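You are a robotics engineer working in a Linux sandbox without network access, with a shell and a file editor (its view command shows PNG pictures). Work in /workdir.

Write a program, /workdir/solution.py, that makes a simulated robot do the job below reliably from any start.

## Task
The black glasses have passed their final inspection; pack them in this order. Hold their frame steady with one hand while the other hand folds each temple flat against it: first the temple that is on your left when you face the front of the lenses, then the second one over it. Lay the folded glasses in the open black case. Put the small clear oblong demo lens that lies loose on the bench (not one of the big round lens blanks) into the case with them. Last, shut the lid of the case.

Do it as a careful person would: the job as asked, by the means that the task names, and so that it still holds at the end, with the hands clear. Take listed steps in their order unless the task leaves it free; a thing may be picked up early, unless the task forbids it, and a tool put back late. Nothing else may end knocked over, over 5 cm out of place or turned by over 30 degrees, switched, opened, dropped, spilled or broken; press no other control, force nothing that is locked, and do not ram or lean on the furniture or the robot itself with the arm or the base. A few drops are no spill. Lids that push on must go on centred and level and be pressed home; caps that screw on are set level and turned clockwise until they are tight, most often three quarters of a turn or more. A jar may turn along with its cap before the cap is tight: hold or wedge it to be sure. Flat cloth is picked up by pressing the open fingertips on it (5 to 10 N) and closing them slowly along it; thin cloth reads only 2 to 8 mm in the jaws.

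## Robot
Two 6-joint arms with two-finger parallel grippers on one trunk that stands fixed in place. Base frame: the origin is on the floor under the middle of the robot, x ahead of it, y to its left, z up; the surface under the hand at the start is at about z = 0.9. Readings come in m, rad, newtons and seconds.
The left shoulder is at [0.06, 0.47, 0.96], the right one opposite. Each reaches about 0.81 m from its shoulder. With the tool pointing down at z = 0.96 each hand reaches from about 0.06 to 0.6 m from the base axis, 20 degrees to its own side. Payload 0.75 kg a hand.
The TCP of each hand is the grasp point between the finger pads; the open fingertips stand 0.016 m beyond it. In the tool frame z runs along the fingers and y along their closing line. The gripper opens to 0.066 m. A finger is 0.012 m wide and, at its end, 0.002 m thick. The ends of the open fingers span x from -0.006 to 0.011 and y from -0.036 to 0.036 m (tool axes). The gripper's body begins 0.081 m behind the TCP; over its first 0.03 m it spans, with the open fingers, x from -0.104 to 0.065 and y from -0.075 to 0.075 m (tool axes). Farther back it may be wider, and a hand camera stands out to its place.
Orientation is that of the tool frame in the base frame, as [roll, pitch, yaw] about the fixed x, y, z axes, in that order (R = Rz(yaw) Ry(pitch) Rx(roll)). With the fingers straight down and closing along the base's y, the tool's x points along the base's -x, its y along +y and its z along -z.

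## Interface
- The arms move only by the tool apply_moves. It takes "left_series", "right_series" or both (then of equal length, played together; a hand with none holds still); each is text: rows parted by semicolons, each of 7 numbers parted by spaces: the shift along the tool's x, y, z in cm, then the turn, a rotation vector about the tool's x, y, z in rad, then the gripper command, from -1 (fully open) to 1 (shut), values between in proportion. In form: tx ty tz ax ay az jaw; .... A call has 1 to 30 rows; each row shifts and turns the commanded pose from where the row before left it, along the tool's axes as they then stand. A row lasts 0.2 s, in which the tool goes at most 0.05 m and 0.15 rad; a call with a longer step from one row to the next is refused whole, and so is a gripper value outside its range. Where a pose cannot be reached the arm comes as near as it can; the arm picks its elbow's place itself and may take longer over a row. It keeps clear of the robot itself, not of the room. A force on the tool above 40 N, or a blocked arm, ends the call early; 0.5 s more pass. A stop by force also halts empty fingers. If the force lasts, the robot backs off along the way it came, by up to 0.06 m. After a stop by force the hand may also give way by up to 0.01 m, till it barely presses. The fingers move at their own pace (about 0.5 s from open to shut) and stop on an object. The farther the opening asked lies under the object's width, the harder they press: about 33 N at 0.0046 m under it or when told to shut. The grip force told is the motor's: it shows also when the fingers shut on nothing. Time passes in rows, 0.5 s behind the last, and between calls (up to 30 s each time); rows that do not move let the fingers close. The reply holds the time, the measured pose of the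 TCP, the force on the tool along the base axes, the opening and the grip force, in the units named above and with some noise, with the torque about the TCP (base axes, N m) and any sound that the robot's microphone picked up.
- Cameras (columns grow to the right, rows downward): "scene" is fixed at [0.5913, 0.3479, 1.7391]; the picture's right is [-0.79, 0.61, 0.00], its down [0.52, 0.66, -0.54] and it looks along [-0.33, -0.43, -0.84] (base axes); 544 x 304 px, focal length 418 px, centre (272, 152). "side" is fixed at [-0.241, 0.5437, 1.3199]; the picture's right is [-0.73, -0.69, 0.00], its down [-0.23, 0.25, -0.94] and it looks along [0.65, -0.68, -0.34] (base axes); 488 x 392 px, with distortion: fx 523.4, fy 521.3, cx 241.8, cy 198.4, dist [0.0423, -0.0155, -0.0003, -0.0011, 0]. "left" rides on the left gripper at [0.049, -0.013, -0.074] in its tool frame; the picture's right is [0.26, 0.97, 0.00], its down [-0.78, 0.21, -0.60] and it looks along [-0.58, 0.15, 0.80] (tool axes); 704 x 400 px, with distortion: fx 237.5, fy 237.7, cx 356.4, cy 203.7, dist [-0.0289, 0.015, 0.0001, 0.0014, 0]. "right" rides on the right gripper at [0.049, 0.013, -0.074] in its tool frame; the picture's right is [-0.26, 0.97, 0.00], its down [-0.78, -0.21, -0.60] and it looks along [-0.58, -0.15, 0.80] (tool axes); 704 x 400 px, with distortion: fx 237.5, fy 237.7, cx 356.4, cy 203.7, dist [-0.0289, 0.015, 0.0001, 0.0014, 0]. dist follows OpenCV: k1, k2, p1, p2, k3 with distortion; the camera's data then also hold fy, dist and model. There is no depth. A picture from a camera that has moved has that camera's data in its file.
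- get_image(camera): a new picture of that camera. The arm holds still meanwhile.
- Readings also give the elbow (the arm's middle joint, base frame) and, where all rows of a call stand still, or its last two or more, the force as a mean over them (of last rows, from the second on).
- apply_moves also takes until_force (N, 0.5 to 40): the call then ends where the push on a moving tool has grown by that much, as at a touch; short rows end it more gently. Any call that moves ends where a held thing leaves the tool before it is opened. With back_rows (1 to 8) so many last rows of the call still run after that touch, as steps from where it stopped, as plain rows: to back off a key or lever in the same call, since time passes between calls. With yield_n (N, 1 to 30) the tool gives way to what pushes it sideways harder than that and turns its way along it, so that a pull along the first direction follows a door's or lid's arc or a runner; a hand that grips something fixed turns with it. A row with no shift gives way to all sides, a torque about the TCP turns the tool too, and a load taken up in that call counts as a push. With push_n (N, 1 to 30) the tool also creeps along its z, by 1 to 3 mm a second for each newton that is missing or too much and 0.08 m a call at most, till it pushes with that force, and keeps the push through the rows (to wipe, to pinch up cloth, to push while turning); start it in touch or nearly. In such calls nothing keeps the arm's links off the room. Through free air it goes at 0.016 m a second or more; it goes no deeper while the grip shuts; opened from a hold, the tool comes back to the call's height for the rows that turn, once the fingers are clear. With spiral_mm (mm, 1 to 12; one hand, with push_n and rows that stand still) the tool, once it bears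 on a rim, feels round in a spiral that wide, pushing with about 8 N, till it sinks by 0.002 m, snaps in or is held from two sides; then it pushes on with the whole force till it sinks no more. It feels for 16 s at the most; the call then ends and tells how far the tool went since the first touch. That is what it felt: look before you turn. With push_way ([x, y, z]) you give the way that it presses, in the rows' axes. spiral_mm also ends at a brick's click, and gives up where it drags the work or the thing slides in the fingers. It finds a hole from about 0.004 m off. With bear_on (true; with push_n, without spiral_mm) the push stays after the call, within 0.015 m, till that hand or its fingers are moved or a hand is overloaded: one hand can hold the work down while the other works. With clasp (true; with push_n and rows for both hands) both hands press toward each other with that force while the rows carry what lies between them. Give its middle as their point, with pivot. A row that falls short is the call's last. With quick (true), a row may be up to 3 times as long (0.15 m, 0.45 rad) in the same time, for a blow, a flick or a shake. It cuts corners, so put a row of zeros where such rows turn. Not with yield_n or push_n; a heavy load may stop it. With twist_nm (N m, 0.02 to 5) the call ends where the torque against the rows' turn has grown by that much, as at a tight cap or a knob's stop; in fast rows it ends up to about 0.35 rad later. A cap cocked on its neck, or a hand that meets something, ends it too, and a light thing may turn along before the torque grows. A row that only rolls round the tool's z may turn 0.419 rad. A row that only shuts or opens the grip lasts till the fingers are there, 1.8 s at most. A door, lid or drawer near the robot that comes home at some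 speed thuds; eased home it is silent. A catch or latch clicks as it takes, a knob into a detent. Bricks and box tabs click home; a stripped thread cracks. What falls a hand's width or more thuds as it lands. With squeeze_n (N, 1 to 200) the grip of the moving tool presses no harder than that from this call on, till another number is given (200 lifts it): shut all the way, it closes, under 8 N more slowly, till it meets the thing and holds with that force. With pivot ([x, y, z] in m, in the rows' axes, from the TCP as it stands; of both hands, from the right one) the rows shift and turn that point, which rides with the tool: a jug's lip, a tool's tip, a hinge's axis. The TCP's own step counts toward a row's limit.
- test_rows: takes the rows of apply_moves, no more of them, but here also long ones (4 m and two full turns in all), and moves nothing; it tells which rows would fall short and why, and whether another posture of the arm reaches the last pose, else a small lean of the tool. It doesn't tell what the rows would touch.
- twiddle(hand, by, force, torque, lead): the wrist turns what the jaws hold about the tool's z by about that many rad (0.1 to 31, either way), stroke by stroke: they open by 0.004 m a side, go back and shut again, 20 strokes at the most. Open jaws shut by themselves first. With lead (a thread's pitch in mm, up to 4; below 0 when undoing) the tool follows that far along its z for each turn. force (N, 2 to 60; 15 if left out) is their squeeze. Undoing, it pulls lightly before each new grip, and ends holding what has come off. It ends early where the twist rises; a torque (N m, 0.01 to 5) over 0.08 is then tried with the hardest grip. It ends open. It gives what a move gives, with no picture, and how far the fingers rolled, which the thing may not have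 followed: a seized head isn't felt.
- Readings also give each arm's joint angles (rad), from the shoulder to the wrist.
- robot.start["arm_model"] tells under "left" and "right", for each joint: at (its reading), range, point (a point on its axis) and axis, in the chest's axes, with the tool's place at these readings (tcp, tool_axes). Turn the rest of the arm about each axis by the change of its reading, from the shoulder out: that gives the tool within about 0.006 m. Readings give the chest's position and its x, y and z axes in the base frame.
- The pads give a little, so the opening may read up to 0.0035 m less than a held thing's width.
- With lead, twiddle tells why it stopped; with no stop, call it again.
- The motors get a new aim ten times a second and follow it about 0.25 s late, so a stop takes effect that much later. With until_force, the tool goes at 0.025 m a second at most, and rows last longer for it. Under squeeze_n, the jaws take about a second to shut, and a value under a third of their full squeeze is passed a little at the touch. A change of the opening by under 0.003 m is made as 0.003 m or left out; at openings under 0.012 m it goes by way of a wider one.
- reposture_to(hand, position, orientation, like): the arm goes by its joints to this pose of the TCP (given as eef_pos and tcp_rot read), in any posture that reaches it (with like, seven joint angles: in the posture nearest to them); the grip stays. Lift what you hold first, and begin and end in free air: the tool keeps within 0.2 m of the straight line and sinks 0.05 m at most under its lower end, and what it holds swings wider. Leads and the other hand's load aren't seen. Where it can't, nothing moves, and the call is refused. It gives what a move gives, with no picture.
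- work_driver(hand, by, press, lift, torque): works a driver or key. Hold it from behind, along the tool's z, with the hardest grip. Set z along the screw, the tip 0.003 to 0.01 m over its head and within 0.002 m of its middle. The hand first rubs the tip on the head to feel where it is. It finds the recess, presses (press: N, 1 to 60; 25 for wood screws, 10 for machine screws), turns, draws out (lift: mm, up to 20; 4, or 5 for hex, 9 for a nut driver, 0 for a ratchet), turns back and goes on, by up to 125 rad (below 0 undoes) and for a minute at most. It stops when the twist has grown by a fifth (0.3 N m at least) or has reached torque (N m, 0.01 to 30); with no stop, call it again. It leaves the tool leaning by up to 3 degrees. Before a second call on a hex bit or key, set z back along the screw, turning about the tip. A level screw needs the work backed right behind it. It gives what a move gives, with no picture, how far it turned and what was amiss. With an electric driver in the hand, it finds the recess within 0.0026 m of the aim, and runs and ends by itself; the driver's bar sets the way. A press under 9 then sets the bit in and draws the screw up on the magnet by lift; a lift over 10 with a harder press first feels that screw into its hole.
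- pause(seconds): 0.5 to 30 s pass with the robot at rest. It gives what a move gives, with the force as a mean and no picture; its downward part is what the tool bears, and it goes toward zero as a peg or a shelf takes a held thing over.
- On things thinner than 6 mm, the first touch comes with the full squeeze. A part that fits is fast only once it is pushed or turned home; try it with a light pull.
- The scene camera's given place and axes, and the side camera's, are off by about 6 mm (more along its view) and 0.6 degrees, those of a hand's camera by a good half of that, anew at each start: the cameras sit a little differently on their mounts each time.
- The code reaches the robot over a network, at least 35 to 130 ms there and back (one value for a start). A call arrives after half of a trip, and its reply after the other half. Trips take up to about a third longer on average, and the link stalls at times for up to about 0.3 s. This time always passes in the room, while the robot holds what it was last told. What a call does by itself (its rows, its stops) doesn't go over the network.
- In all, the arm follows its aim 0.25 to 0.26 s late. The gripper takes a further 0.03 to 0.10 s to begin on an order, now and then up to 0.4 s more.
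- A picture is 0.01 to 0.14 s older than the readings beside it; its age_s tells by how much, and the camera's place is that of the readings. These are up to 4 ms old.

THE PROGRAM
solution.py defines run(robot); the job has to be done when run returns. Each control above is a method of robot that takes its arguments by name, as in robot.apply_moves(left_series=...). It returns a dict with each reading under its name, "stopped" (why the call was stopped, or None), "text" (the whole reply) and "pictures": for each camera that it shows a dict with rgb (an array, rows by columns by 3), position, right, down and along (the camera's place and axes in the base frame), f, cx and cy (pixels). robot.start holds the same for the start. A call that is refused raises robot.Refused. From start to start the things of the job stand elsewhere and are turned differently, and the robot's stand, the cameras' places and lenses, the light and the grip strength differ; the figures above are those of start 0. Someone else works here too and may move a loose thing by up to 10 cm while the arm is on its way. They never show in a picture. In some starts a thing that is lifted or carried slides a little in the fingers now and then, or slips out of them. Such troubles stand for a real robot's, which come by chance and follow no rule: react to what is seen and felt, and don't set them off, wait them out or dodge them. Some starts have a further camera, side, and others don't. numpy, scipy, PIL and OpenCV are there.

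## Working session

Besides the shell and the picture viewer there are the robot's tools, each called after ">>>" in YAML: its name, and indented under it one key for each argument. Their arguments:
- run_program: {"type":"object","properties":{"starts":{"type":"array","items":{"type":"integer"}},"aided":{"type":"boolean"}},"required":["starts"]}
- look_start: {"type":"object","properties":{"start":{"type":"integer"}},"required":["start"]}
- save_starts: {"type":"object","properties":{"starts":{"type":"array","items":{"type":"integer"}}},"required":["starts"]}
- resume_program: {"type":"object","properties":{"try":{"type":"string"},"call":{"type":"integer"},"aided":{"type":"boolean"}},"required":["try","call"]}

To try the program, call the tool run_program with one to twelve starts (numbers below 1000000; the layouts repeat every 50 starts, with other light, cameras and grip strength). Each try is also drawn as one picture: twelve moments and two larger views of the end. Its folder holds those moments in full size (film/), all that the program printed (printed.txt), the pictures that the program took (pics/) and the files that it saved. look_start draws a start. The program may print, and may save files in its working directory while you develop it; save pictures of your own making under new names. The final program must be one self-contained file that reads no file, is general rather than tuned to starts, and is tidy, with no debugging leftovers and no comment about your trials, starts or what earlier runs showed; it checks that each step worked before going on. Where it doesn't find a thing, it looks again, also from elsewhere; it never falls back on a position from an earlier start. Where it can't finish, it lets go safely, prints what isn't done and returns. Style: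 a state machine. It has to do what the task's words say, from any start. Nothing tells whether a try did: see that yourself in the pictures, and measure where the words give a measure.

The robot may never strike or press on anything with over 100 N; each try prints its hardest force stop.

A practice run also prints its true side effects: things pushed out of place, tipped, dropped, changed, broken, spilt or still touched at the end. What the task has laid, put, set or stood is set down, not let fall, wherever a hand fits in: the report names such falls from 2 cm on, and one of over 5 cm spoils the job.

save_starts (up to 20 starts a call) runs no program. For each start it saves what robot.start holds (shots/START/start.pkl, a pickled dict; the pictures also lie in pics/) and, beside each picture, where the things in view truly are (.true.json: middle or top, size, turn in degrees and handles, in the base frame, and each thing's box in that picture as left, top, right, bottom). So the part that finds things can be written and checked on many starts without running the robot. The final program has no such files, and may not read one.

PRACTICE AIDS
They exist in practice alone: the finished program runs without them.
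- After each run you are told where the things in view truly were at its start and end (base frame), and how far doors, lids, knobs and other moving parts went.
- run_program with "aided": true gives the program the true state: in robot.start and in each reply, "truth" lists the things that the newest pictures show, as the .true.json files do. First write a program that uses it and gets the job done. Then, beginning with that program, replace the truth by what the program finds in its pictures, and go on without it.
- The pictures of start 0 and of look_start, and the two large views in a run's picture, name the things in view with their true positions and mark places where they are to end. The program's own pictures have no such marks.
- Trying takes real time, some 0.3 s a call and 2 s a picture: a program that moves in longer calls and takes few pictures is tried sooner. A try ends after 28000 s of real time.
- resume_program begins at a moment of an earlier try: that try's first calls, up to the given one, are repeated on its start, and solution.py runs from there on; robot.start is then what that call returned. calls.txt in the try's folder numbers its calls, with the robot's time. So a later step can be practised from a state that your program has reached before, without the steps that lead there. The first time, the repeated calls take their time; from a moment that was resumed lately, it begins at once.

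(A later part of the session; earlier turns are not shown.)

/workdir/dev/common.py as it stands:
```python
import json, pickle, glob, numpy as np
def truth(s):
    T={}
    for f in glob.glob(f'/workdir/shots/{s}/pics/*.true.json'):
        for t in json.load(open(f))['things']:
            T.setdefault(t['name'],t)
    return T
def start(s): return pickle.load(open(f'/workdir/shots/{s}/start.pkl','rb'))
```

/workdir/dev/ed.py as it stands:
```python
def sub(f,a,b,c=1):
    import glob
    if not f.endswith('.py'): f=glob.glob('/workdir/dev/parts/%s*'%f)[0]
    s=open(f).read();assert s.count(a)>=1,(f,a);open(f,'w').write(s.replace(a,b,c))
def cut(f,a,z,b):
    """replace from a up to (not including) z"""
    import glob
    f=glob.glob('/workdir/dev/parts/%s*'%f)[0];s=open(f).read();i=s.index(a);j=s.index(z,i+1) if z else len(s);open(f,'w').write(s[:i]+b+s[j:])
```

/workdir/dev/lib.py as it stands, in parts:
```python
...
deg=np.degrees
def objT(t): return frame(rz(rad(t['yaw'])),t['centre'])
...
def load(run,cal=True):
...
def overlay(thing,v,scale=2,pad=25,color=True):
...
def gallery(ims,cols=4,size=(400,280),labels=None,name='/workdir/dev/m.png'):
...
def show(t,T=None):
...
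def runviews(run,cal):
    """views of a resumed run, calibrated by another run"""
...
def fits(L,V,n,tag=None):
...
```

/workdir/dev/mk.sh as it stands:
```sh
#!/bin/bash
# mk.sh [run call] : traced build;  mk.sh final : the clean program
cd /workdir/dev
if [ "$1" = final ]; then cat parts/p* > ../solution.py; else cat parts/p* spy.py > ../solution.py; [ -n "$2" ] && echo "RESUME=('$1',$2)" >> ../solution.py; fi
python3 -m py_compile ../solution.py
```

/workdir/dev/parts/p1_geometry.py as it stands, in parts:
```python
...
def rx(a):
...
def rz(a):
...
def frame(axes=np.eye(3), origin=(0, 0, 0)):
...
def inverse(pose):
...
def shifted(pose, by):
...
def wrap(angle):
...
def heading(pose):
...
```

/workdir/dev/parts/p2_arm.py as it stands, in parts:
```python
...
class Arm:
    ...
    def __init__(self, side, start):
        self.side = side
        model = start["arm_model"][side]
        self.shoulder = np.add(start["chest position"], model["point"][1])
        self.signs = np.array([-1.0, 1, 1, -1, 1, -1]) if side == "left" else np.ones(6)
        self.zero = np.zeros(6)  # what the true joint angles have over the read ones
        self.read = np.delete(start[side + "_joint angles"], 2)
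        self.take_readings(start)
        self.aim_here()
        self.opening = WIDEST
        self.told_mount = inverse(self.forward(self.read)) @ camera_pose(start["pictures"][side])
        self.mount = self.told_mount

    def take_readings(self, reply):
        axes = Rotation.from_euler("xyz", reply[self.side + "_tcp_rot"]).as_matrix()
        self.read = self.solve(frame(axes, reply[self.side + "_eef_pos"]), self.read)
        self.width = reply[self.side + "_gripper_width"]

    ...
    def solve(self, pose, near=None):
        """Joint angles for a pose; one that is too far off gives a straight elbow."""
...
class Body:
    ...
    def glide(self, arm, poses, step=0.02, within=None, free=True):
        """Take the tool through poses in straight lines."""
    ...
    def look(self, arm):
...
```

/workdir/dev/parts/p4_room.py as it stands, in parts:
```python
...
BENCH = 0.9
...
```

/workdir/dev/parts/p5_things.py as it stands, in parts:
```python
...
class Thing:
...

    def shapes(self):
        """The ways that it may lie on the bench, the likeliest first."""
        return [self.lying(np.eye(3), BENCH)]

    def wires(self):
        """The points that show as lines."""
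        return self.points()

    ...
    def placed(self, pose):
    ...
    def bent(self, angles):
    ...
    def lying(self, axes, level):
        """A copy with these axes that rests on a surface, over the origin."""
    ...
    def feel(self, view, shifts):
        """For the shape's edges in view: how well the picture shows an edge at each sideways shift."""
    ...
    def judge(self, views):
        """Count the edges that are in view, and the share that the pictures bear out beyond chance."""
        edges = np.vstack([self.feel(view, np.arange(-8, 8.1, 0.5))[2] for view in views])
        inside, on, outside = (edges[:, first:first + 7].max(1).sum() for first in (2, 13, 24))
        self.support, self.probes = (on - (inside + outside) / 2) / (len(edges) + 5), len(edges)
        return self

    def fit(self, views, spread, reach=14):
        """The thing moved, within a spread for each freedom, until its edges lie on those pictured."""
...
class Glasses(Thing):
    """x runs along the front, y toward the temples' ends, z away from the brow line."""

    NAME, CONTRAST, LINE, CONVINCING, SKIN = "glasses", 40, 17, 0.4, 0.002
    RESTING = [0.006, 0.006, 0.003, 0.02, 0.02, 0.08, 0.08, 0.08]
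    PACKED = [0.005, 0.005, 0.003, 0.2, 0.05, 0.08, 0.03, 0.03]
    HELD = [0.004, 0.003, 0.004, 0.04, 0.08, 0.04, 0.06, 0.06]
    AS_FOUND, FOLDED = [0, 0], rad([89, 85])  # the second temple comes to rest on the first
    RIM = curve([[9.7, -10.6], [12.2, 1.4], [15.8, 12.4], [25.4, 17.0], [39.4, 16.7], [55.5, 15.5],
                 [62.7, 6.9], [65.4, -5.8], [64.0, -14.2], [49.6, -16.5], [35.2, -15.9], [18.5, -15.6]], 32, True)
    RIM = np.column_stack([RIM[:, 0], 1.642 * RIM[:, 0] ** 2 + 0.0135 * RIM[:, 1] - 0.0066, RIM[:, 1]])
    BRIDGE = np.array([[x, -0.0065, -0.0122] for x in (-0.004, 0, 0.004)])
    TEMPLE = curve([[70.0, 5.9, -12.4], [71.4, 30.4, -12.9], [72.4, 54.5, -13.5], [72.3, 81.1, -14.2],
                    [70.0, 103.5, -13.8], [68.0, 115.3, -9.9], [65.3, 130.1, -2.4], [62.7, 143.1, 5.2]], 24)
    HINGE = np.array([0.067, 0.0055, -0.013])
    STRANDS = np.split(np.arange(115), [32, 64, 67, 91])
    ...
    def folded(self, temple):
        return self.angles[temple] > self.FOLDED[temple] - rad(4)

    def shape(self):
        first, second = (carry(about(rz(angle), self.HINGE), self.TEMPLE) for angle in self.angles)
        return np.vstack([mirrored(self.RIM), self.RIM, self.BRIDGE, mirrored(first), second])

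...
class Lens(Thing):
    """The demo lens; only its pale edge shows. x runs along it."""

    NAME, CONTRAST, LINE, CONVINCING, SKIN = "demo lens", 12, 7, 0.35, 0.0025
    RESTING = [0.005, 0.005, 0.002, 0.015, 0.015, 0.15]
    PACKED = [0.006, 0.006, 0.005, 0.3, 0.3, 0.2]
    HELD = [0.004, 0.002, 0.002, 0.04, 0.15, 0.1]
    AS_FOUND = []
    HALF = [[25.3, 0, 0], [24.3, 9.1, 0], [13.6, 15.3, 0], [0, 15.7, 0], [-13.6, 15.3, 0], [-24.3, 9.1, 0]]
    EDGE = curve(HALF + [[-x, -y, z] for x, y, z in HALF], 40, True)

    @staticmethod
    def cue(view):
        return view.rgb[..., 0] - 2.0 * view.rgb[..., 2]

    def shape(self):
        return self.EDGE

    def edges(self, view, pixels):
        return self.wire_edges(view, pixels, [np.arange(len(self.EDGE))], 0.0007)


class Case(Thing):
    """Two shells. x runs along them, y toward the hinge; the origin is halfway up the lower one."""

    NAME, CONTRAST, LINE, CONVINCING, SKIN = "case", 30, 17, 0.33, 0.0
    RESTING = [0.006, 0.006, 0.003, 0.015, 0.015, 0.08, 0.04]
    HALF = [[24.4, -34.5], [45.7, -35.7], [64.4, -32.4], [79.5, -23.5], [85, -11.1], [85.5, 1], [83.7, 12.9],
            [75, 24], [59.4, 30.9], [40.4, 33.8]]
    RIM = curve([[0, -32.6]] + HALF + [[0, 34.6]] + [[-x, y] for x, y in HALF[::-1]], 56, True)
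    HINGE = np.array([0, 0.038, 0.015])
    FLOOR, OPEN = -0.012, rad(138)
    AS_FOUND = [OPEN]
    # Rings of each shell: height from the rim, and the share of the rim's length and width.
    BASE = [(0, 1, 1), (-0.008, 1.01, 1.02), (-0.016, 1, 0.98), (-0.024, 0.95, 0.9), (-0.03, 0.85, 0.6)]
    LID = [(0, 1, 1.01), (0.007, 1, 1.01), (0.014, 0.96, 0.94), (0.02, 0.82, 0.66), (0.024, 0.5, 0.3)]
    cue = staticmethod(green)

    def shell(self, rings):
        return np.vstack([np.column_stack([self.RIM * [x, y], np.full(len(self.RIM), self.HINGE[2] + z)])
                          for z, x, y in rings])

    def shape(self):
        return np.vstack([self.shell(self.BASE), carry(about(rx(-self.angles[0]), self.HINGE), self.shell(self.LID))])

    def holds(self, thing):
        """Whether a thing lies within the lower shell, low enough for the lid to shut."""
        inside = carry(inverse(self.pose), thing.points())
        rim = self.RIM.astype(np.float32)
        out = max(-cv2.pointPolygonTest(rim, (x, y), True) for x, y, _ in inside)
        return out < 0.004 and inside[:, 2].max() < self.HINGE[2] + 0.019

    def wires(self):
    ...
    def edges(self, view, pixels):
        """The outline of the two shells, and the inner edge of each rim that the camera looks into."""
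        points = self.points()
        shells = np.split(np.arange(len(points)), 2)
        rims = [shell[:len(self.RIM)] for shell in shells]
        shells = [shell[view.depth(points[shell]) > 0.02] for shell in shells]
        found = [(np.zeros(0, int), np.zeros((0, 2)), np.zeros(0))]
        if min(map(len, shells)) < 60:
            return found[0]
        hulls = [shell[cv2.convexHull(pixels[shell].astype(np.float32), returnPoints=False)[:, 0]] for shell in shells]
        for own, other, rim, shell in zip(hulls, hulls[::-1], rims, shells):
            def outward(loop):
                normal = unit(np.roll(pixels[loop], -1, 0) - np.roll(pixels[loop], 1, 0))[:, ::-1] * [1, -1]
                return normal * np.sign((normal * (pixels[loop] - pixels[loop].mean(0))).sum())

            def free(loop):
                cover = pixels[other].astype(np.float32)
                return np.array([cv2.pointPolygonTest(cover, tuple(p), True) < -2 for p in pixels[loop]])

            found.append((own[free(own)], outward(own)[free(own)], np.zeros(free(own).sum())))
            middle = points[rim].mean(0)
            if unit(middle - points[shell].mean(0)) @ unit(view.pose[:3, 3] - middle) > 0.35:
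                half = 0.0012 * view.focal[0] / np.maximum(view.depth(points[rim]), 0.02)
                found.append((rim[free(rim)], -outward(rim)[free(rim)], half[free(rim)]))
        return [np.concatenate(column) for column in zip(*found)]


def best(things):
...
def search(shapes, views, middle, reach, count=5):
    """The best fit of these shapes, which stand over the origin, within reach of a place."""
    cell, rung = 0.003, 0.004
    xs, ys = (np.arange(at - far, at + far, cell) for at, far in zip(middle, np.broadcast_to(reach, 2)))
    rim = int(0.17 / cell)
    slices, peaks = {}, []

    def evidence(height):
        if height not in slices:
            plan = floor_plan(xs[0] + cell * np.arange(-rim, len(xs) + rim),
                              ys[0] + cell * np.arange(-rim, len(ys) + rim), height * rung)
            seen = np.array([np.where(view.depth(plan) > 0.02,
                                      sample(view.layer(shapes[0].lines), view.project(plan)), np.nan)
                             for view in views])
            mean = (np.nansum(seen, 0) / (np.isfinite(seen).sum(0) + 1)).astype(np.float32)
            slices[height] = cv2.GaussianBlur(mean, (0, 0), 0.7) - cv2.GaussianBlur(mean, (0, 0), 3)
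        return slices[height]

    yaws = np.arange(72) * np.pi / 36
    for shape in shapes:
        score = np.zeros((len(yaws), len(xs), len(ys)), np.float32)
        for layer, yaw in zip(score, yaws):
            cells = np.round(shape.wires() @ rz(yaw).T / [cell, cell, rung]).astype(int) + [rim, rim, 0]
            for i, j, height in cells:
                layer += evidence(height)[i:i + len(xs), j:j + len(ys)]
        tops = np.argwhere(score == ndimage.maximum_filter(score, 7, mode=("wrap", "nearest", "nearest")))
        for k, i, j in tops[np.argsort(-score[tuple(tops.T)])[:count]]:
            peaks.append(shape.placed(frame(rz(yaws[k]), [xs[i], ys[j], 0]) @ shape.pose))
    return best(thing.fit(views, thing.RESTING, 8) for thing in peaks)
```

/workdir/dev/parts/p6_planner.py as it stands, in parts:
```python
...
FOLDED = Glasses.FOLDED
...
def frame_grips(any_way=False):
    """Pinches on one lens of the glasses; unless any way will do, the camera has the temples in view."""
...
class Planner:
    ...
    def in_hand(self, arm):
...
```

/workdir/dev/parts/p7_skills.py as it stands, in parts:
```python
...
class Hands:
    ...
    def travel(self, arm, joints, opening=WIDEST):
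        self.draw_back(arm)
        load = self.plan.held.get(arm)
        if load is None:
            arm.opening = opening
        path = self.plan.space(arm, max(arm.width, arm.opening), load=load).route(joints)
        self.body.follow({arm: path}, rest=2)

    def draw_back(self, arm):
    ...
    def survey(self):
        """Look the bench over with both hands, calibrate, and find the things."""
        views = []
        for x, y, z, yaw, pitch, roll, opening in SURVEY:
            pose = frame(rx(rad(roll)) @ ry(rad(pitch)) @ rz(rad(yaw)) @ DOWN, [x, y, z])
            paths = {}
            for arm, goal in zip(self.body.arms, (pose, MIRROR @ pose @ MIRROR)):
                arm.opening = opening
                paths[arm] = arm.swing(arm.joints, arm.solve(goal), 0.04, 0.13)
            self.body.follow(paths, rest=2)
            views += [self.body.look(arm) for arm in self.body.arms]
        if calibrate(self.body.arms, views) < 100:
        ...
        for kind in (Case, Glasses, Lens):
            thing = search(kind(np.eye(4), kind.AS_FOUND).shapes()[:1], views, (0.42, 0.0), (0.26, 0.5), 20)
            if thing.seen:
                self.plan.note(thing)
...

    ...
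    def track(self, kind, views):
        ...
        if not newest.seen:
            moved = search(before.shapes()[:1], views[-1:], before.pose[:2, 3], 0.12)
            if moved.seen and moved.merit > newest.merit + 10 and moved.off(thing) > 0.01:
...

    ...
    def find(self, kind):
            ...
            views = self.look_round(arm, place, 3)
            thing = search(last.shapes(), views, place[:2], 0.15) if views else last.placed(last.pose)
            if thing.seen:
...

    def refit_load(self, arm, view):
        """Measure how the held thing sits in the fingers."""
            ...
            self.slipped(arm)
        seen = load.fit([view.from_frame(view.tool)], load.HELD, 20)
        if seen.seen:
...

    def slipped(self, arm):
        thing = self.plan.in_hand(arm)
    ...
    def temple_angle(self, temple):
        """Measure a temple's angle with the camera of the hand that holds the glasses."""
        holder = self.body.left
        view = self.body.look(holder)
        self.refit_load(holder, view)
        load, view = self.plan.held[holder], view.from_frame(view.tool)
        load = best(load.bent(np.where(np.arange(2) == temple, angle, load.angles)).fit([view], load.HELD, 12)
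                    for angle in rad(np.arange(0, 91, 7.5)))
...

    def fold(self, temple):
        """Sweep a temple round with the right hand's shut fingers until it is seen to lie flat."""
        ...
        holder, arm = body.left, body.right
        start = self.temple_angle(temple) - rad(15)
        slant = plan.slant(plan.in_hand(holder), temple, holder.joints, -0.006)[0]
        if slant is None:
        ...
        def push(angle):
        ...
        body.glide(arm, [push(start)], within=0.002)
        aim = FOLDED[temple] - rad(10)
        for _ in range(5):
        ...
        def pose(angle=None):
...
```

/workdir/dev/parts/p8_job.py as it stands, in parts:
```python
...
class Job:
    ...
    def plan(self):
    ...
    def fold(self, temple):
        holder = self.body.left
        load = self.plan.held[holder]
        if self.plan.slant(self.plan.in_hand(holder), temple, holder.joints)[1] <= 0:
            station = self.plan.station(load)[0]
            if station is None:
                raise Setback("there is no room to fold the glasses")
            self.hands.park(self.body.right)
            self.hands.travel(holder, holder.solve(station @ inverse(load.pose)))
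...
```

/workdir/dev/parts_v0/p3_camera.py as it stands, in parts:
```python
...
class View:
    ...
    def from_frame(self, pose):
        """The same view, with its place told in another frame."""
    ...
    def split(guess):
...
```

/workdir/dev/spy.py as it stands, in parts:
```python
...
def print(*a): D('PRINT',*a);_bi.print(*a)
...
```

View /workdir/dev/m.png

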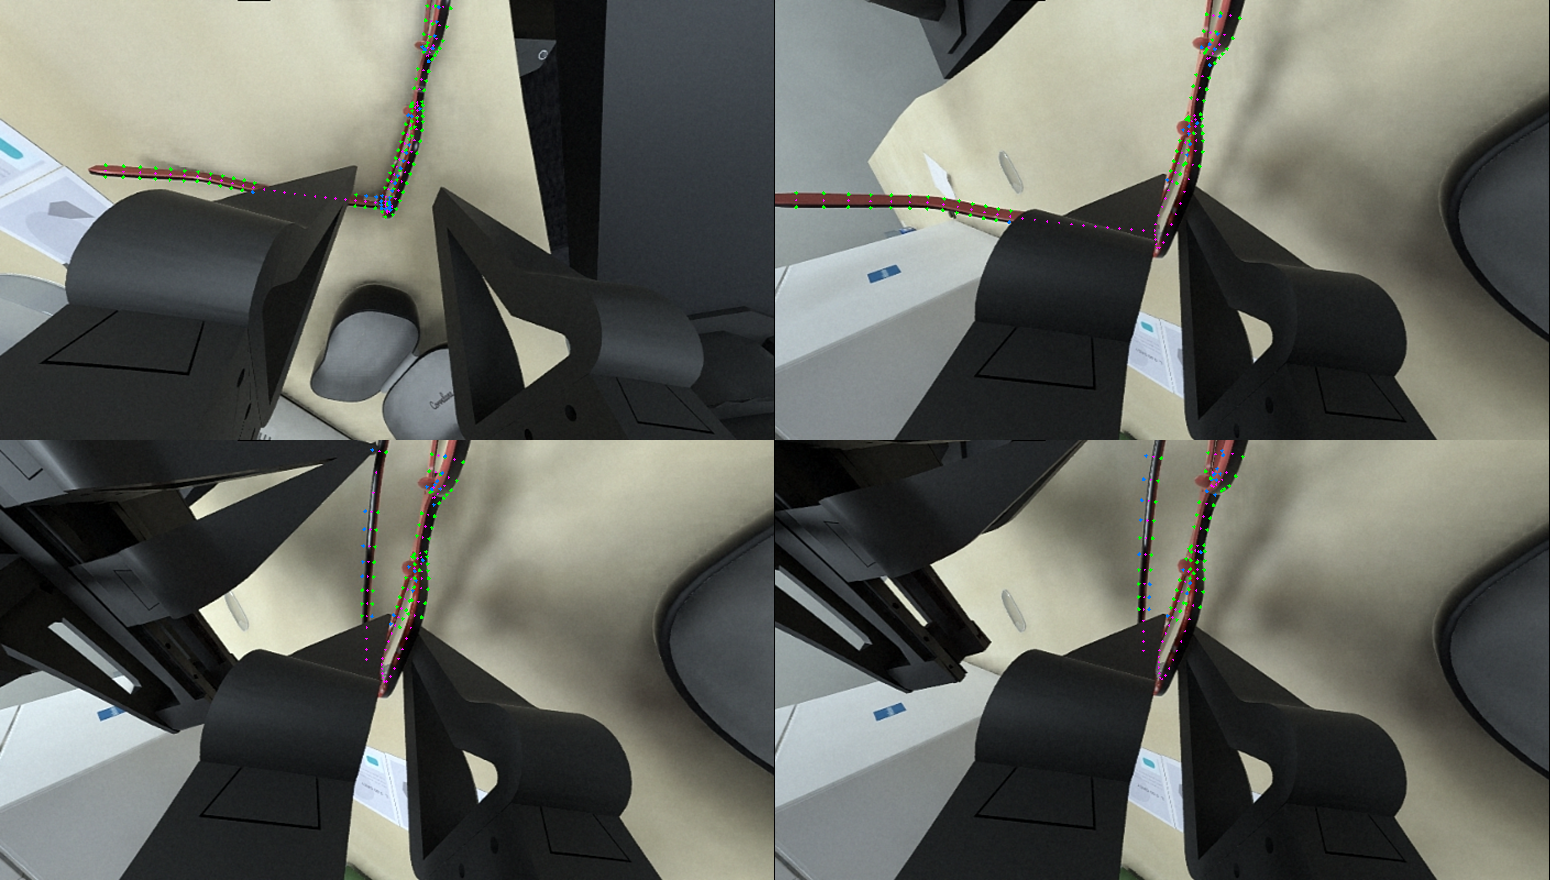

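```bash
cd /workdir/dev; python3 - <<'E'
from ed import *
sub('p2','''        self.read = np.delete(start[side + "_joint angles"], 2)
''','')
sub('p2','''        self.read = self.solve(frame(axes, reply[self.side + "_eef_pos"]), self.read)''','''        self.read = self.solve(frame(axes, reply[self.side + "_eef_pos"]),
                               np.delete(reply[self.side + "_joint angles"], 2))''')
sub('p5','(on - (inside + outside) / 2)','(on - min(inside, outside))')
E
cat > t_tip.py <<'E'
from lib import *
def both(V,T,tag):
    c=Case(np.eye(4),[Case.OPEN]);o=[]
    for ax in(np.eye(3),rx(rad(-42))):
        f=search([c.lying(ax,BENCH)],V,T['centre'][:2],.12,8);s=c.lying(ax,BENCH)
        o.append('sup %.2f/%d merit %.0f dz %.1f yaw %.0f'%(f.support,f.probes,f.merit,(f.pose[2,3]-s.pose[2,3])*1e3,deg(wrap(heading(f.pose)-rad(T['yaw'])))))
    print(tag,'tilt',T['tilt'],'| flat',o[0],'| tipped',o[1])
if __name__=='__main__':
    L,b,V=load('015_start0');both(V[:16],V[0].truth['glasses case'],'survey')
    for f in L['fits']:
        if f[2]=='Case' and len(f[5])>1: W=[v for v in V if v.n in f[5]];both(W,W[-1].truth['glasses case'],f[0])
    for r in('014_start7','014_start26','006_start8'):
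        L,b,V=load(r);both(V[:16],truth(int(r.split('start')[1]))['glasses case'],r)
E
python3 t_tip.py
```

```text
survey tilt 0 | flat sup 0.48/851 merit 234 dz 2.0 yaw -0 | tipped sup 0.45/872 merit 215 dz 7.3 yaw 180
91 tilt 42 | flat sup 0.68/326 merit 156 dz -9.3 yaw 180 | tipped sup 0.69/328 merit 160 dz -3.7 yaw -0
107 tilt 42 | flat sup 0.66/290 merit 134 dz -9.6 yaw -179 | tipped sup 0.68/292 merit 139 dz -3.6 yaw 1
111 tilt 42 | flat sup 0.60/189 merit 76 dz -7.8 yaw -177 | tipped sup 0.71/193 merit 99 dz -4.3 yaw 1
124 tilt 42 | flat sup 0.73/294 merit 156 dz -8.8 yaw -179 | tipped sup 0.74/295 merit 160 dz -2.1 yaw 1
165 tilt 42 | flat sup 0.74/172 merit 94 dz -9.1 yaw -179 | tipped sup 0.75/172 merit 94 dz -3.7 yaw 1
170 tilt 42 | flat sup 0.41/135 merit 29 dz -0.4 yaw 0 | tipped sup 0.21/154 merit 2 dz 1.0 yaw -4
179 tilt 42 | flat sup 0.65/368 merit 166 dz -10.2 yaw -180 | tipped sup 0.45/364 merit 90 dz -5.1 yaw -1
014_start7 tilt 0 | flat sup 0.53/1041 merit 346 dz -3.1 yaw 0 | tipped sup 0.49/1049 merit 304 dz 3.0 yaw -180
014_start26 tilt 0 | flat sup 0.52/1147 merit 364 dz 0.8 yaw 0 | tipped sup 0.47/1130 merit 300 dz 6.8 yaw -180
006_start8 tilt 0 | flat sup 0.68/597 merit 284 dz -0.8 yaw 0 | tipped sup 0.59/606 merit 234 dz 5.1 yaw -180
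```

```bash
cd /workdir/dev; python3 - <<'E'
from lib import *
L,b,V=load('015_start0');ims=[];lab=[]
T=V[0].truth['glasses case'];c=Case(objT(T),[Case.OPEN]).fit(V[:16],Case.RESTING)
for v in V[:16]:
    x=c.placed(c.pose).judge([v])
    if x.probes>70: ims.append(overlay(c,v,3,12));lab.append('%.2f %d'%(x.support,x.probes))
ims,lab=ims[:6],lab[:6]
W=[v for v in V if v.n in(176,177,178,179,163,165) ]
T=W[-1].truth['glasses case'];c=Case(frame(rz(rad(T['yaw']))@rx(rad(-42)),T['centre']),[Case.OPEN]).fit(W,Case.RESTING,20)
for v in W[:3]: x=c.placed(c.pose).judge([v]);ims.append(overlay(c,v,3,12));lab.append('%.2f %d'%(x.support,x.probes))
gallery(ims,cols=3,size=(520,380),labels=lab)
E
```

```text
(no output)
```

View /workdir/dev/m.png

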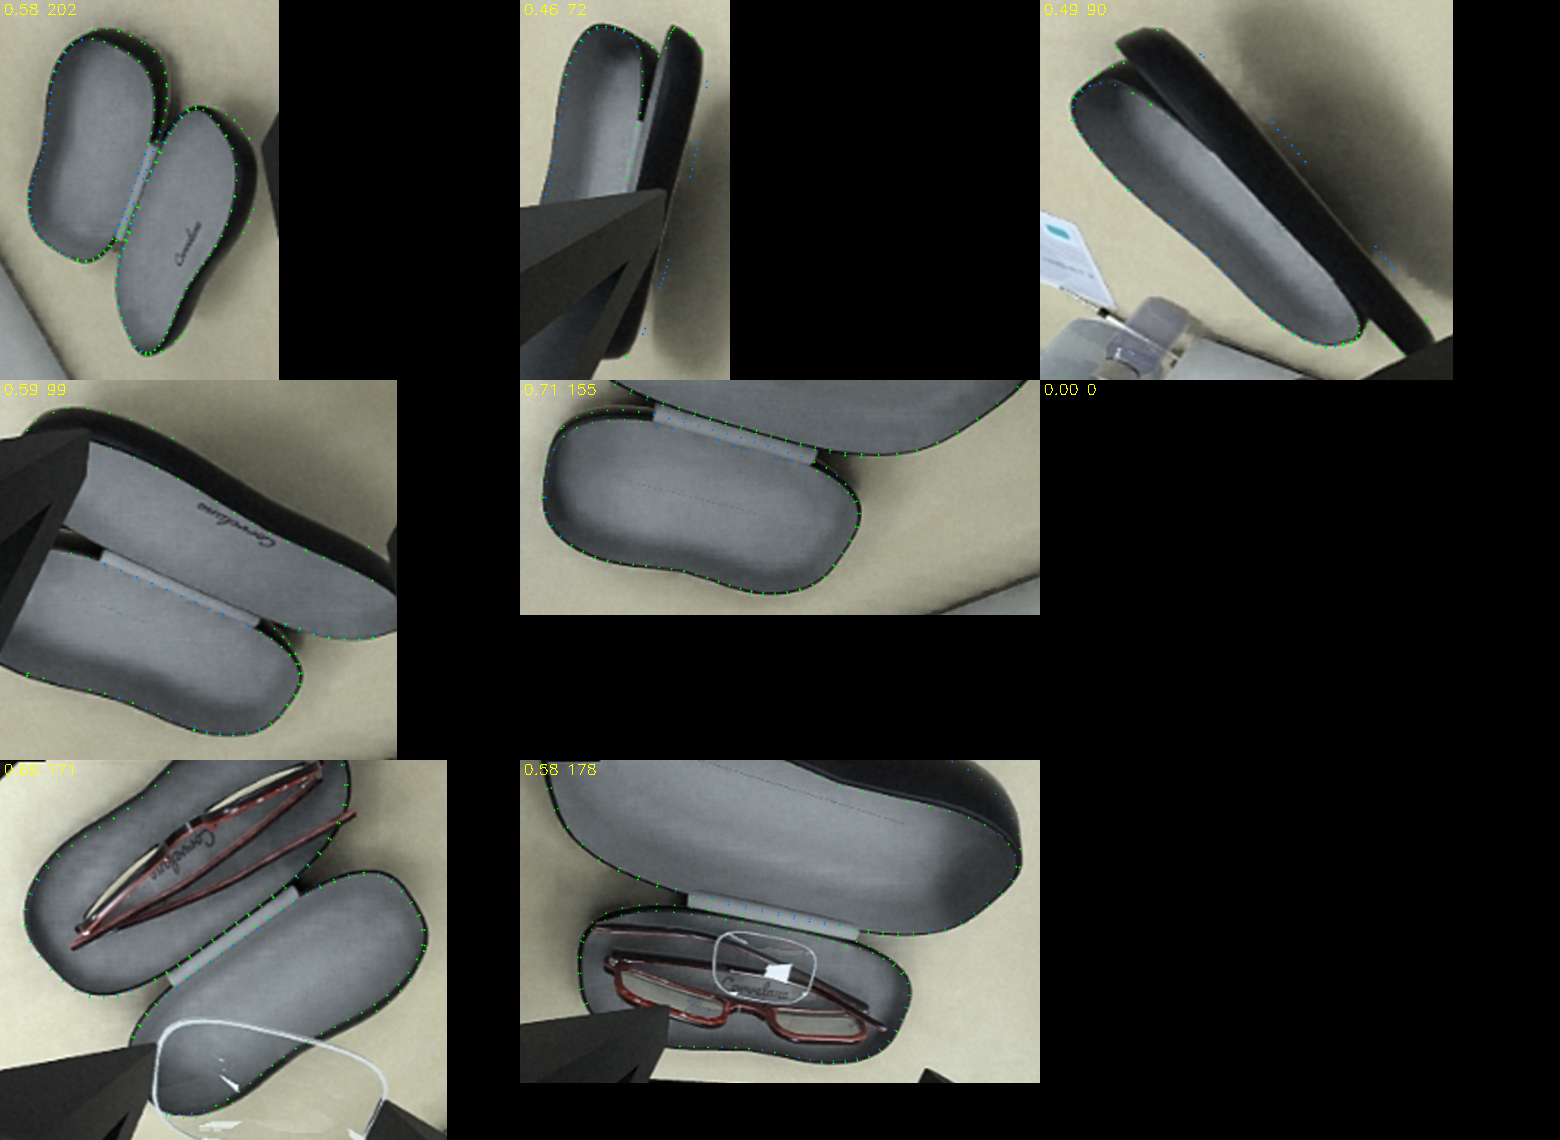

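```bash
cd /workdir/dev; python3 - <<'E'
from ed import *
sub('p5','''                found.append((rim[free(rim)], -outward(rim)[free(rim)], half[free(rim)]))''','''                shown = free(rim) & ~self.FLAP
                found.append((rim[shown], -outward(rim)[shown], half[shown]))''')
sub('p5','''    HINGE = np.array([0, 0.038, 0.015])
''','''    FLAP = (RIM[:, 1] > 0) & (np.abs(RIM[:, 0]) < 0.042)  # the lining covers the rim at the hinge
    HINGE = np.array([0, 0.038, 0.015])
''')
E
cat > fit_case2.py <<'E'
from lib import *
def casefrom(T,lid): return Case(frame(rz(rad(T['yaw']))@rx(rad(-T['tilt'])),T['centre']),[rad(lid)])
G=[]
for r in('014_start0','014_start7','014_start26','006_start8','015_start0'):
    L,b,V=load(r);T=truth(int(r.split('start')[1]))['glasses case']
    for h in('left','right'): G.append([casefrom(T,138),[v for v in V[:16] if v.arm.side==h]])
    if r=='015_start0':
        for ns in((83,85,87,89,91),(99,101,103,105,107),(122,124),(163,165),(177,179)):
            W=[v for v in V if v.n in ns];G.append([casefrom(W[-1].truth['glasses case'],138),W])
Lg,b,V=runviews('011_start0','007_start0')
for v in V[5:]:
    T=[l[4] for l in Lg['log'] if l[0]<=v.n+1][-1];G.append([casefrom(T['glasses case'],T['black case lid']['now']),[v]])
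def refit():
    for g in G: g[0]=g[0].fit(g[1],Case.RESTING if len(g[1])>1 else [.004,.004,.002,.005,.005,.03,.005])
refit();G=[g for g in G if g[0].support>.35 and g[0].probes>40]
for g in G: g[1]=[v for v in g[1] if g[0].placed(g[0].pose).judge([v]).probes>15]
print(len(G),sum(len(g[1]) for g in G),np.round([g[0].support for g in G],2))
S=np.arange(-10,10.1,.5)
def score(sig):
    E=np.vstack([g[0].feel(v,S)[2] for g in G for v in g[1]]);return (E*np.exp(-.5*(S/sig)**2)).max(1).mean()
B,Ld=np.array(Case.BASE,float),np.array(Case.LID,float);Case.BASE,Case.LID=B,Ld
P=[(B,i,j,.02 if j else .001) for i in range(5) for j in(0,1,2) if (j or 0<i<4)]+[(Ld,i,j,.02 if j else .001) for i in range(5) for j in(0,1,2) if j or i]+[(Case.HINGE[None],0,1,.0005)]
for sig,k in((4,2),(3,2),(2.5,1),(2,1),(1.5,.5),(1.5,.5)):
    s=score(sig)
    for A,i,j,d in P:
        d=d*k*(1+(i==4 and j>0))*(.4 if j==1 else 1)
        for sg in(1,-1):
            ok=False
            for _ in range(3):
                A[i,j]+=sg*d;t=score(sig)
                if t>s+2e-4: s=t;ok=True
                else: A[i,j]-=sg*d;break
            if ok: break
    refit();print(sig,round(s,3),np.mean([g[0].support for g in G]).round(3),flush=True)
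print(B.round(4).tolist(),Ld.round(4).tolist(),Case.HINGE)
E
timeout 570 python3 fit_case2.py
```

```text
25 68 [0.7  0.86 0.74 0.73 0.74 0.69 0.77 0.65 0.87 0.75 0.74 0.84 0.84 0.75 0.72 0.6  0.76 0.81 0.81 0.83 0.71 0.67 0.64 0.5  0.38]
4 0.814 0.753
3 0.801 0.753
2.5 0.789 0.754
2 0.77 0.755
1.5 0.737 0.754
1.5 0.737 0.753
[[0.0, 1.0, 1.0], [-0.002, 1.01, 1.03], [-0.016, 1.008, 0.99], [-0.026, 0.946, 0.9], [-0.03, 0.85, 0.6]] [[0.0, 1.0, 1.01], [0.0065, 1.0, 1.01], [0.014, 0.96, 0.94], [0.017, 0.82, 0.66], [0.0185, 0.5, 0.3]] [0.    0.038 0.015]
```

```bash
cd /workdir/dev; python3 - <<'E'
from ed import *
cut('p5','    BASE = [','    cue = staticmethod','''    BASE = [(0, 1, 1), (-0.005, 1.01, 1.03), (-0.016, 1.005, 0.99), (-0.026, 0.945, 0.9), (-0.03, 0.85, 0.6)]
    LID = [(0, 1, 1.01), (0.0065, 1, 1.01), (0.014, 0.96, 0.94), (0.017, 0.82, 0.66), (0.0185, 0.5, 0.3)]
''')
sub('p5','self.HINGE[2] + 0.019','self.HINGE[2] + 0.017')
E
python3 t_tip.py
```

```text
survey tilt 0 | flat sup 0.57/778 merit 285 dz 2.1 yaw -0 | tipped sup 0.45/805 merit 204 dz 12.8 yaw 180
91 tilt 42 | flat sup 0.75/284 merit 157 dz -9.2 yaw 180 | tipped sup 0.76/283 merit 158 dz 1.4 yaw -0
107 tilt 42 | flat sup 0.74/250 merit 136 dz -9.7 yaw -179 | tipped sup 0.76/251 merit 140 dz 1.4 yaw 1
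111 tilt 42 | flat sup 0.69/165 merit 81 dz -7.2 yaw -178 | tipped sup 0.75/166 merit 92 dz 0.9 yaw 1
124 tilt 42 | flat sup 0.82/251 merit 156 dz -9.0 yaw -179 | tipped sup 0.84/254 merit 163 dz 2.4 yaw 1
165 tilt 42 | flat sup 0.85/150 merit 97 dz -9.2 yaw -179 | tipped sup 0.85/156 merit 101 dz 1.2 yaw 1
170 tilt 42 | flat sup 0.36/115 merit 19 dz -0.4 yaw 0 | tipped sup 0.70/131 merit 65 dz 1.2 yaw 1
179 tilt 42 | flat sup 0.71/324 merit 166 dz -10.4 yaw -180 | tipped sup 0.76/323 merit 182 dz 1.2 yaw 0
014_start7 tilt 0 | flat sup 0.63/919 merit 396 dz -3.3 yaw -0 | tipped sup 0.51/940 merit 287 dz 8.3 yaw -180
014_start26 tilt 0 | flat sup 0.63/1022 merit 442 dz 0.9 yaw 0 | tipped sup 0.51/1006 merit 315 dz 12.3 yaw -180
006_start8 tilt 0 | flat sup 0.76/537 merit 303 dz -1.0 yaw 0 | tipped sup 0.66/546 merit 249 dz 10.4 yaw -180
```

```bash
cd /workdir/dev; python3 - <<'E'
from ed import *
cut('p5','    def shapes(self):','    def wires(self):','''    def shapes(self, any_way=False):
        """The ways that it is likely to lie on the bench, or else all that it can."""
        return [self.lying(np.eye(3), BENCH)]

''')
sub('p5','''    def holds(self, thing):''','''    def shapes(self, any_way=False):
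        tipped = self.bent([self.OPEN]).lying(rx(self.OPEN - np.pi), BENCH)
        angles = np.linspace(0, self.OPEN, 7) if any_way else self.angles
        return [self.bent([angle]).lying(np.eye(3), BENCH) for angle in angles] + [tipped]

    def holds(self, thing):''')
sub('p5','''    return best(thing.fit(views, thing.RESTING, 8) for thing in peaks)''','''    fits = [(thing.fit(views, thing.RESTING, 8), thing.pose[2, 3]) for thing in peaks]
    return max(fits, key=lambda fit: fit[0].merit * np.exp(-((fit[0].pose[2, 3] - fit[1]) / 0.012) ** 2))[0]''')
sub('p5','''    HELD = [0.004, 0.003, 0.004, 0.04, 0.08, 0.04, 0.06, 0.06]
''','''    HELD = [0.0004, 0.002, 0.0004, 0.03, 0.005, 0.03, 0.02, 0.02]  # these two in the tool's axes
    SLID = [0.005, 0.002, 0.005, 0.03, 0.1, 0.03, 0.02, 0.02]
''')
sub('p5','''    HELD = [0.004, 0.002, 0.002, 0.04, 0.15, 0.1]
''','''    HELD = [0.003, 0.002, 0.001, 0.04, 0.05, 0.1]
    SLID = [0.006, 0.002, 0.003, 0.1, 0.3, 0.2]
''')
sub('p5','''    def shape(self):
        first, second''','''    def swung(self, temple, angle):
        return self.bent(np.where(np.arange(2) == temple, angle, self.angles))

    def temple_shown(self, view, temple):
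        """The angle of a temple that a view bears out best; 0 where it does not show the temple."""
        shifts = np.arange(-4, 4.1, 0.5)

        def gain(angle):
            index, _, edges = self.swung(temple, angle).feel(view, shifts)
            hits = (edges * np.exp(-0.5 * (shifts / 2.5) ** 2)).max(1)[np.isin(index, self.STRANDS[3 + temple])]
            return (hits - 0.3).sum()

        angle = max(np.arange(0, self.FOLDED[temple] + 0.005, rad(0.5)), key=gain)
        return angle if gain(angle) > 2 else 0.0

    def shape(self):
        first, second''')
sub('p5','self.FOLDED[temple] - rad(4)','self.FOLDED[temple] - rad(5)')
sub('p7','.shapes()[:1], views, (0.42','.shapes(), views, (0.42')
sub('p7','before.shapes()[:1]','before.shapes()')
sub('p7','search(last.shapes(), views','search(last.shapes(any_way=True), views')
cut('p7','        seen = load.fit([view.from_frame','    def slipped','''        firm, slid = (load.fit([view.from_frame(view.tool)], spread, 20) for spread in (load.HELD, load.SLID))
        seen = slid if slid.merit > 1.15 * firm.merit + 2 else firm
        if seen.seen:
            self.plan.held[arm] = seen

''')
cut('p7','        load, view = self.plan.held[holder], view.from','    def fold(','''        load = self.plan.held[holder]
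        angle = load.temple_shown(view.from_frame(view.tool), temple)
        self.plan.held[holder] = load.swung(temple, angle)
        return angle

''')
cut('p7','        aim = FOLDED[temple] - rad(10)','        self.draw_back(arm)\n        self.temple_angle','''        aim, reached = FOLDED[temple] - rad(10), 0.0
        for _ in range(5):
            self.exits[arm] = shifted(push(aim), 0.04 * plan.in_hand(holder).pose[:3, 1])
            body.glide(arm, [push(angle) for angle in np.linspace(start, aim, int((aim - start) / 0.1) + 2)[1:]],
                       free=False)
            before, reached = reached, self.temple_angle(temple)
            short = FOLDED[temple] - reached
            if not rad(0.7) < short < rad(30) or reached - before < 0.4 * (aim - start):
                break
            start, aim = aim, aim + max(short, rad(3))
''')
E
python3 - <<'E'
from lib import *
import time
L,b,V=load('015_start0');g=fits(L,V,35)[0];g=g.placed(inverse(next(frame_grips()).pose));print(g.pose[:3,3])
for v in V:
    if v.arm.side=='left' and 35<=v.n<=122:
        w=v.from_frame(v.tool);T=v.truth;t=time.time();a=[g.temple_shown(w,0)];g=g.swung(0,a[0]);a.append(g.temple_shown(w,1));g=g.swung(1,a[1]);t=time.time()-t
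        f,s=(g.fit([w],sp,20) for sp in(g.HELD,g.SLID));print(v.n,T['left temple']['now'],T['right temple']['now'],deg(a),'%.1fs'%t,'firm %.2f %.0f slid %.2f %.0f'%(f.support,f.merit,s.support,s.merit),show(s,g.pose)[:50])
        if f.seen: g=f
E
```

```text
[ 0.0378 -0.0042  0.0183]
35 0.1 0.1 [0. 0.] 0.2s firm 0.62 34 slid 0.62 33 [ 0.6 -0.6  0.9] rot [-0.  -1.5  0.2] ang [-0.3  0
37 0.1 0.1 [0. 0.] 0.2s firm 0.65 36 slid 0.65 36 [ 0.4 -0.1  0.9] rot [-0.  -1.2  0.2] ang [-0.4  0
44 79.0 0.1 [77.5  0. ] 0.2s firm 0.55 27 slid 0.57 28 [ 0.2 -0.   1.6] rot [ 0.4 -0.7  0.1] ang [77.3  0
46 89.0 0.1 [88.5  0. ] 0.1s firm 0.51 22 slid 0.53 23 [ 2.6 -0.2 -1.9] rot [-0.1  6.  -0.5] ang [88.  0.
48 89.0 0.1 [89.  0.] 0.1s firm 0.49 21 slid 0.53 24 [ 2.4  1.2 -2.8] rot [-1.5  7.7  1.3] ang [88.4  0
50 89.0 0.1 [89.  0.] 0.2s firm 0.52 25 slid 0.56 27 [ 2.1  3.3 -4.9] rot [-0.6 10.4  3.8] ang [89.  0.
52 89.0 -0.0 [83.5  0. ] 0.2s firm 0.43 17 slid 0.38 15 [ 1.4 -3.8 11.8] rot [-0.8 -5.4 -5.5] ang [85.3  0
53 89.0 -0.0 [88.  0.] 0.2s firm 0.47 21 slid 0.48 21 [ 1.2 -0.2  0.2] rot [ 0.6  2.2 -0.9] ang [87.5  0
60 89.0 26.6 [87.  0.] 0.2s firm 0.33 10 slid 0.43 19 [-3.  -4.   8.7] rot [-0.9 -2.7 -1.9] ang [89.3  0
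62 89.0 28.7 [86.5  0. ] 0.2s firm 0.39 15 slid 0.29 7 [-7.5 -3.9  4.7] rot [-3.6 -3.  -3.2] ang [88.8  0
66 76.2 -0.0 [0. 0.] 0.1s firm 0.00 -0 slid 0.00 -0 [0. 0. 0.] rot [0. 0. 0.] ang [0. 0.] sup 0.00 n 0
68 76.1 -0.0 [0. 0.] 0.2s firm 0.12 -7 slid 0.17 -2 [-8.4 -7.1  0.1] rot [-1.  -3.1 -1. ] ang [-0.5  0
69 76.1 -0.0 [0. 0.] 0.2s firm 0.11 -8 slid 0.22 2 [-9.5 -7.1  1. ] rot [-2.  -3.1 -2.1] ang [-0.2  0
71 76.3 35.4 [0. 0.] 0.1s firm 0.00 -0 slid 0.00 -0 [0. 0. 0.] rot [0. 0. 0.] ang [0. 0.] sup 0.00 n 0
73 76.3 35.2 [0. 0.] 0.2s firm 0.18 -1 slid 0.10 -8 [-5.2 -5.9  1.6] rot [ 0.4 -4.2 -2.5] ang [-0.1  0
75 76.3 35.2 [0. 0.] 0.2s firm 0.11 -7 slid 0.22 2 [-9.3 -6.8  1.7] rot [-1.  -1.7 -1.8] ang [-0.  0.
77 76.4 35.3 [0. 0.] 0.2s firm 0.07 -10 slid 0.19 -1 [-7.8 -6.8  2.4] rot [-0.2 -1.6 -1.8] ang [-0.2  0
79 76.4 35.3 [0. 0.] 0.2s firm 0.08 -10 slid 0.19 -1 [-9.5 -6.6  1.4] rot [-0.1 -2.7 -1.9] ang [-0.1  0
81 76.7 36.2 [0. 0.] 0.2s firm 0.03 -15 slid 0.27 6 [-7.3 -6.4  5.6] rot [-3.4  8.4 -4.6] ang [0. 0.] 
83 76.8 35.6 [0. 0.] 0.2s firm 0.04 -13 slid 0.21 1 [-4.6 -7.7  2.3] rot [-1.8 -2.7 -1.2] ang [-0.1  0
85 76.8 35.6 [0. 0.] 0.2s firm 0.09 -9 slid 0.13 -5 [-7.9 -6.9  2.4] rot [-1.3 -2.8  0.3] ang [-0.  0.
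87 76.8 35.5 [0. 0.] 0.2s firm 0.11 -7 slid 0.15 -4 [-3.5 -5.8  4.6] rot [  0.4 -11.9  -1. ] ang [1. 0
89 76.8 35.5 [0. 0.] 0.2s firm 0.08 -9 slid 0.23 2 [-6.7 -7.4  3.6] rot [-2.2 -0.5 -1.3] ang [0.4 0. 
91 76.8 35.4 [0. 0.] 0.2s firm 0.09 -9 slid 0.22 1 [-5.5 -7.3  2.8] rot [-1.9 -4.1 -0.7] ang [0.2 0. 
93 77.3 36.0 [0. 0.] 0.2s firm 0.17 -2 slid 0.06 -12 [0.9 1.8 0. ] rot [-2.5  2.8 -0.7] ang [0.5 0. ] s
96 88.0 77.4 [87.  77.5] 0.2s firm 0.48 29 slid 0.62 44 [-1.2 -1.5  5.1] rot [-0.6 -6.  -2. ] ang [88.2 77
97 88.0 77.4 [88.5 78. ] 0.2s firm 0.45 26 slid 0.54 35 [-1.5  0.6  4.2] rot [ 0.  -5.9  0.2] ang [88.7 77
99 88.0 77.4 [88.5 78. ] 0.2s firm 0.38 18 slid 0.48 29 [-1.6  0.5  2.8] rot [-0.4 -8.9  0.8] ang [88.6 78
101 88.0 77.4 [89. 78.] 0.2s firm 0.37 18 slid 0.44 26 [-3.8 -0.4  4. ] rot [-4.   0.6  1.7] ang [88.7 77
103 88.0 77.4 [88.5 77.5] 0.2s firm 0.40 21 slid 0.58 40 [-2.   0.8  4.7] rot [-0.3 -7.7  0.8] ang [88.5 77
105 88.0 77.4 [89. 78.] 0.2s firm 0.40 21 slid 0.53 34 [-1.8  0.7  4.7] rot [ 0.5 -7.1  0.1] ang [88.8 77
107 88.0 77.4 [89.  78.5] 0.2s firm 0.42 23 slid 0.47 28 [-2.7 -0.2  0.8] rot [-1.4 -0.1 -0.2] ang [89.3 78
109 88.0 77.4 [88.5 78.5] 0.2s firm 0.39 20 slid 0.39 20 [-0.4  0.2  1.2] rot [-0.  -0.8  0.1] ang [88.7 78
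111 88.0 77.4 [88.5 78.5] 0.2s firm 0.39 20 slid 0.49 31 [ 2.6  0.5 -0.8] rot [0.3 5.1 1.6] ang [88.3 78.6]
122 88.4 80.3 [0. 0.] 0.2s firm 0.06 -15 slid 0.03 -20 [-0.8  1.8 -7.6] rot [5.5 9.9 3.1] ang [-0.8  0. ]
```

```bash
cd /workdir/dev; python3 - <<'E'
from ed import *
sub('p5','SLID = [0.005, 0.002, 0.005, 0.03, 0.1, 0.03, 0.02, 0.02]','SLID = [0.004, 0.001, 0.005, 0.015, 0.08, 0.015, 0.01, 0.01]')
sub('p5','HELD = [0.0004, 0.002, 0.0004, 0.03, 0.005, 0.03, 0.02, 0.02]','HELD = [0.0004, 0.001, 0.0004, 0.015, 0.005, 0.015, 0.02, 0.02]')
sub('p5','HELD = [0.003, 0.002, 0.001, 0.04, 0.05, 0.1]','HELD = [0.0002, 0.0002, 0.0002, 0.01, 0.01, 0.01]')
cut('p7','        seen = slid if slid','    def slipped','''        if slid.seen and slid.merit > 1.15 * firm.merit + 2:
            self.plan.held[arm] = slid

''')
cut('p7','        view = self.body.look(holder)\n        self.refit_load','        self.plan.held[holder] = load.swung','''        view = self.body.look(holder)
        load, view = self.plan.held[holder], view.from_frame(view.tool)
        angle = load.swung(temple, 0).fit([view], load.HELD, 20).temple_shown(view, temple)
''')
sub('p7','''        start = self.temple_angle(temple) - rad(15)
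''','''        self.refit_load(holder, body.look(holder))
        start = self.temple_angle(temple) - rad(15)
''')
E
./mk.sh
```

```text
(no output)
```

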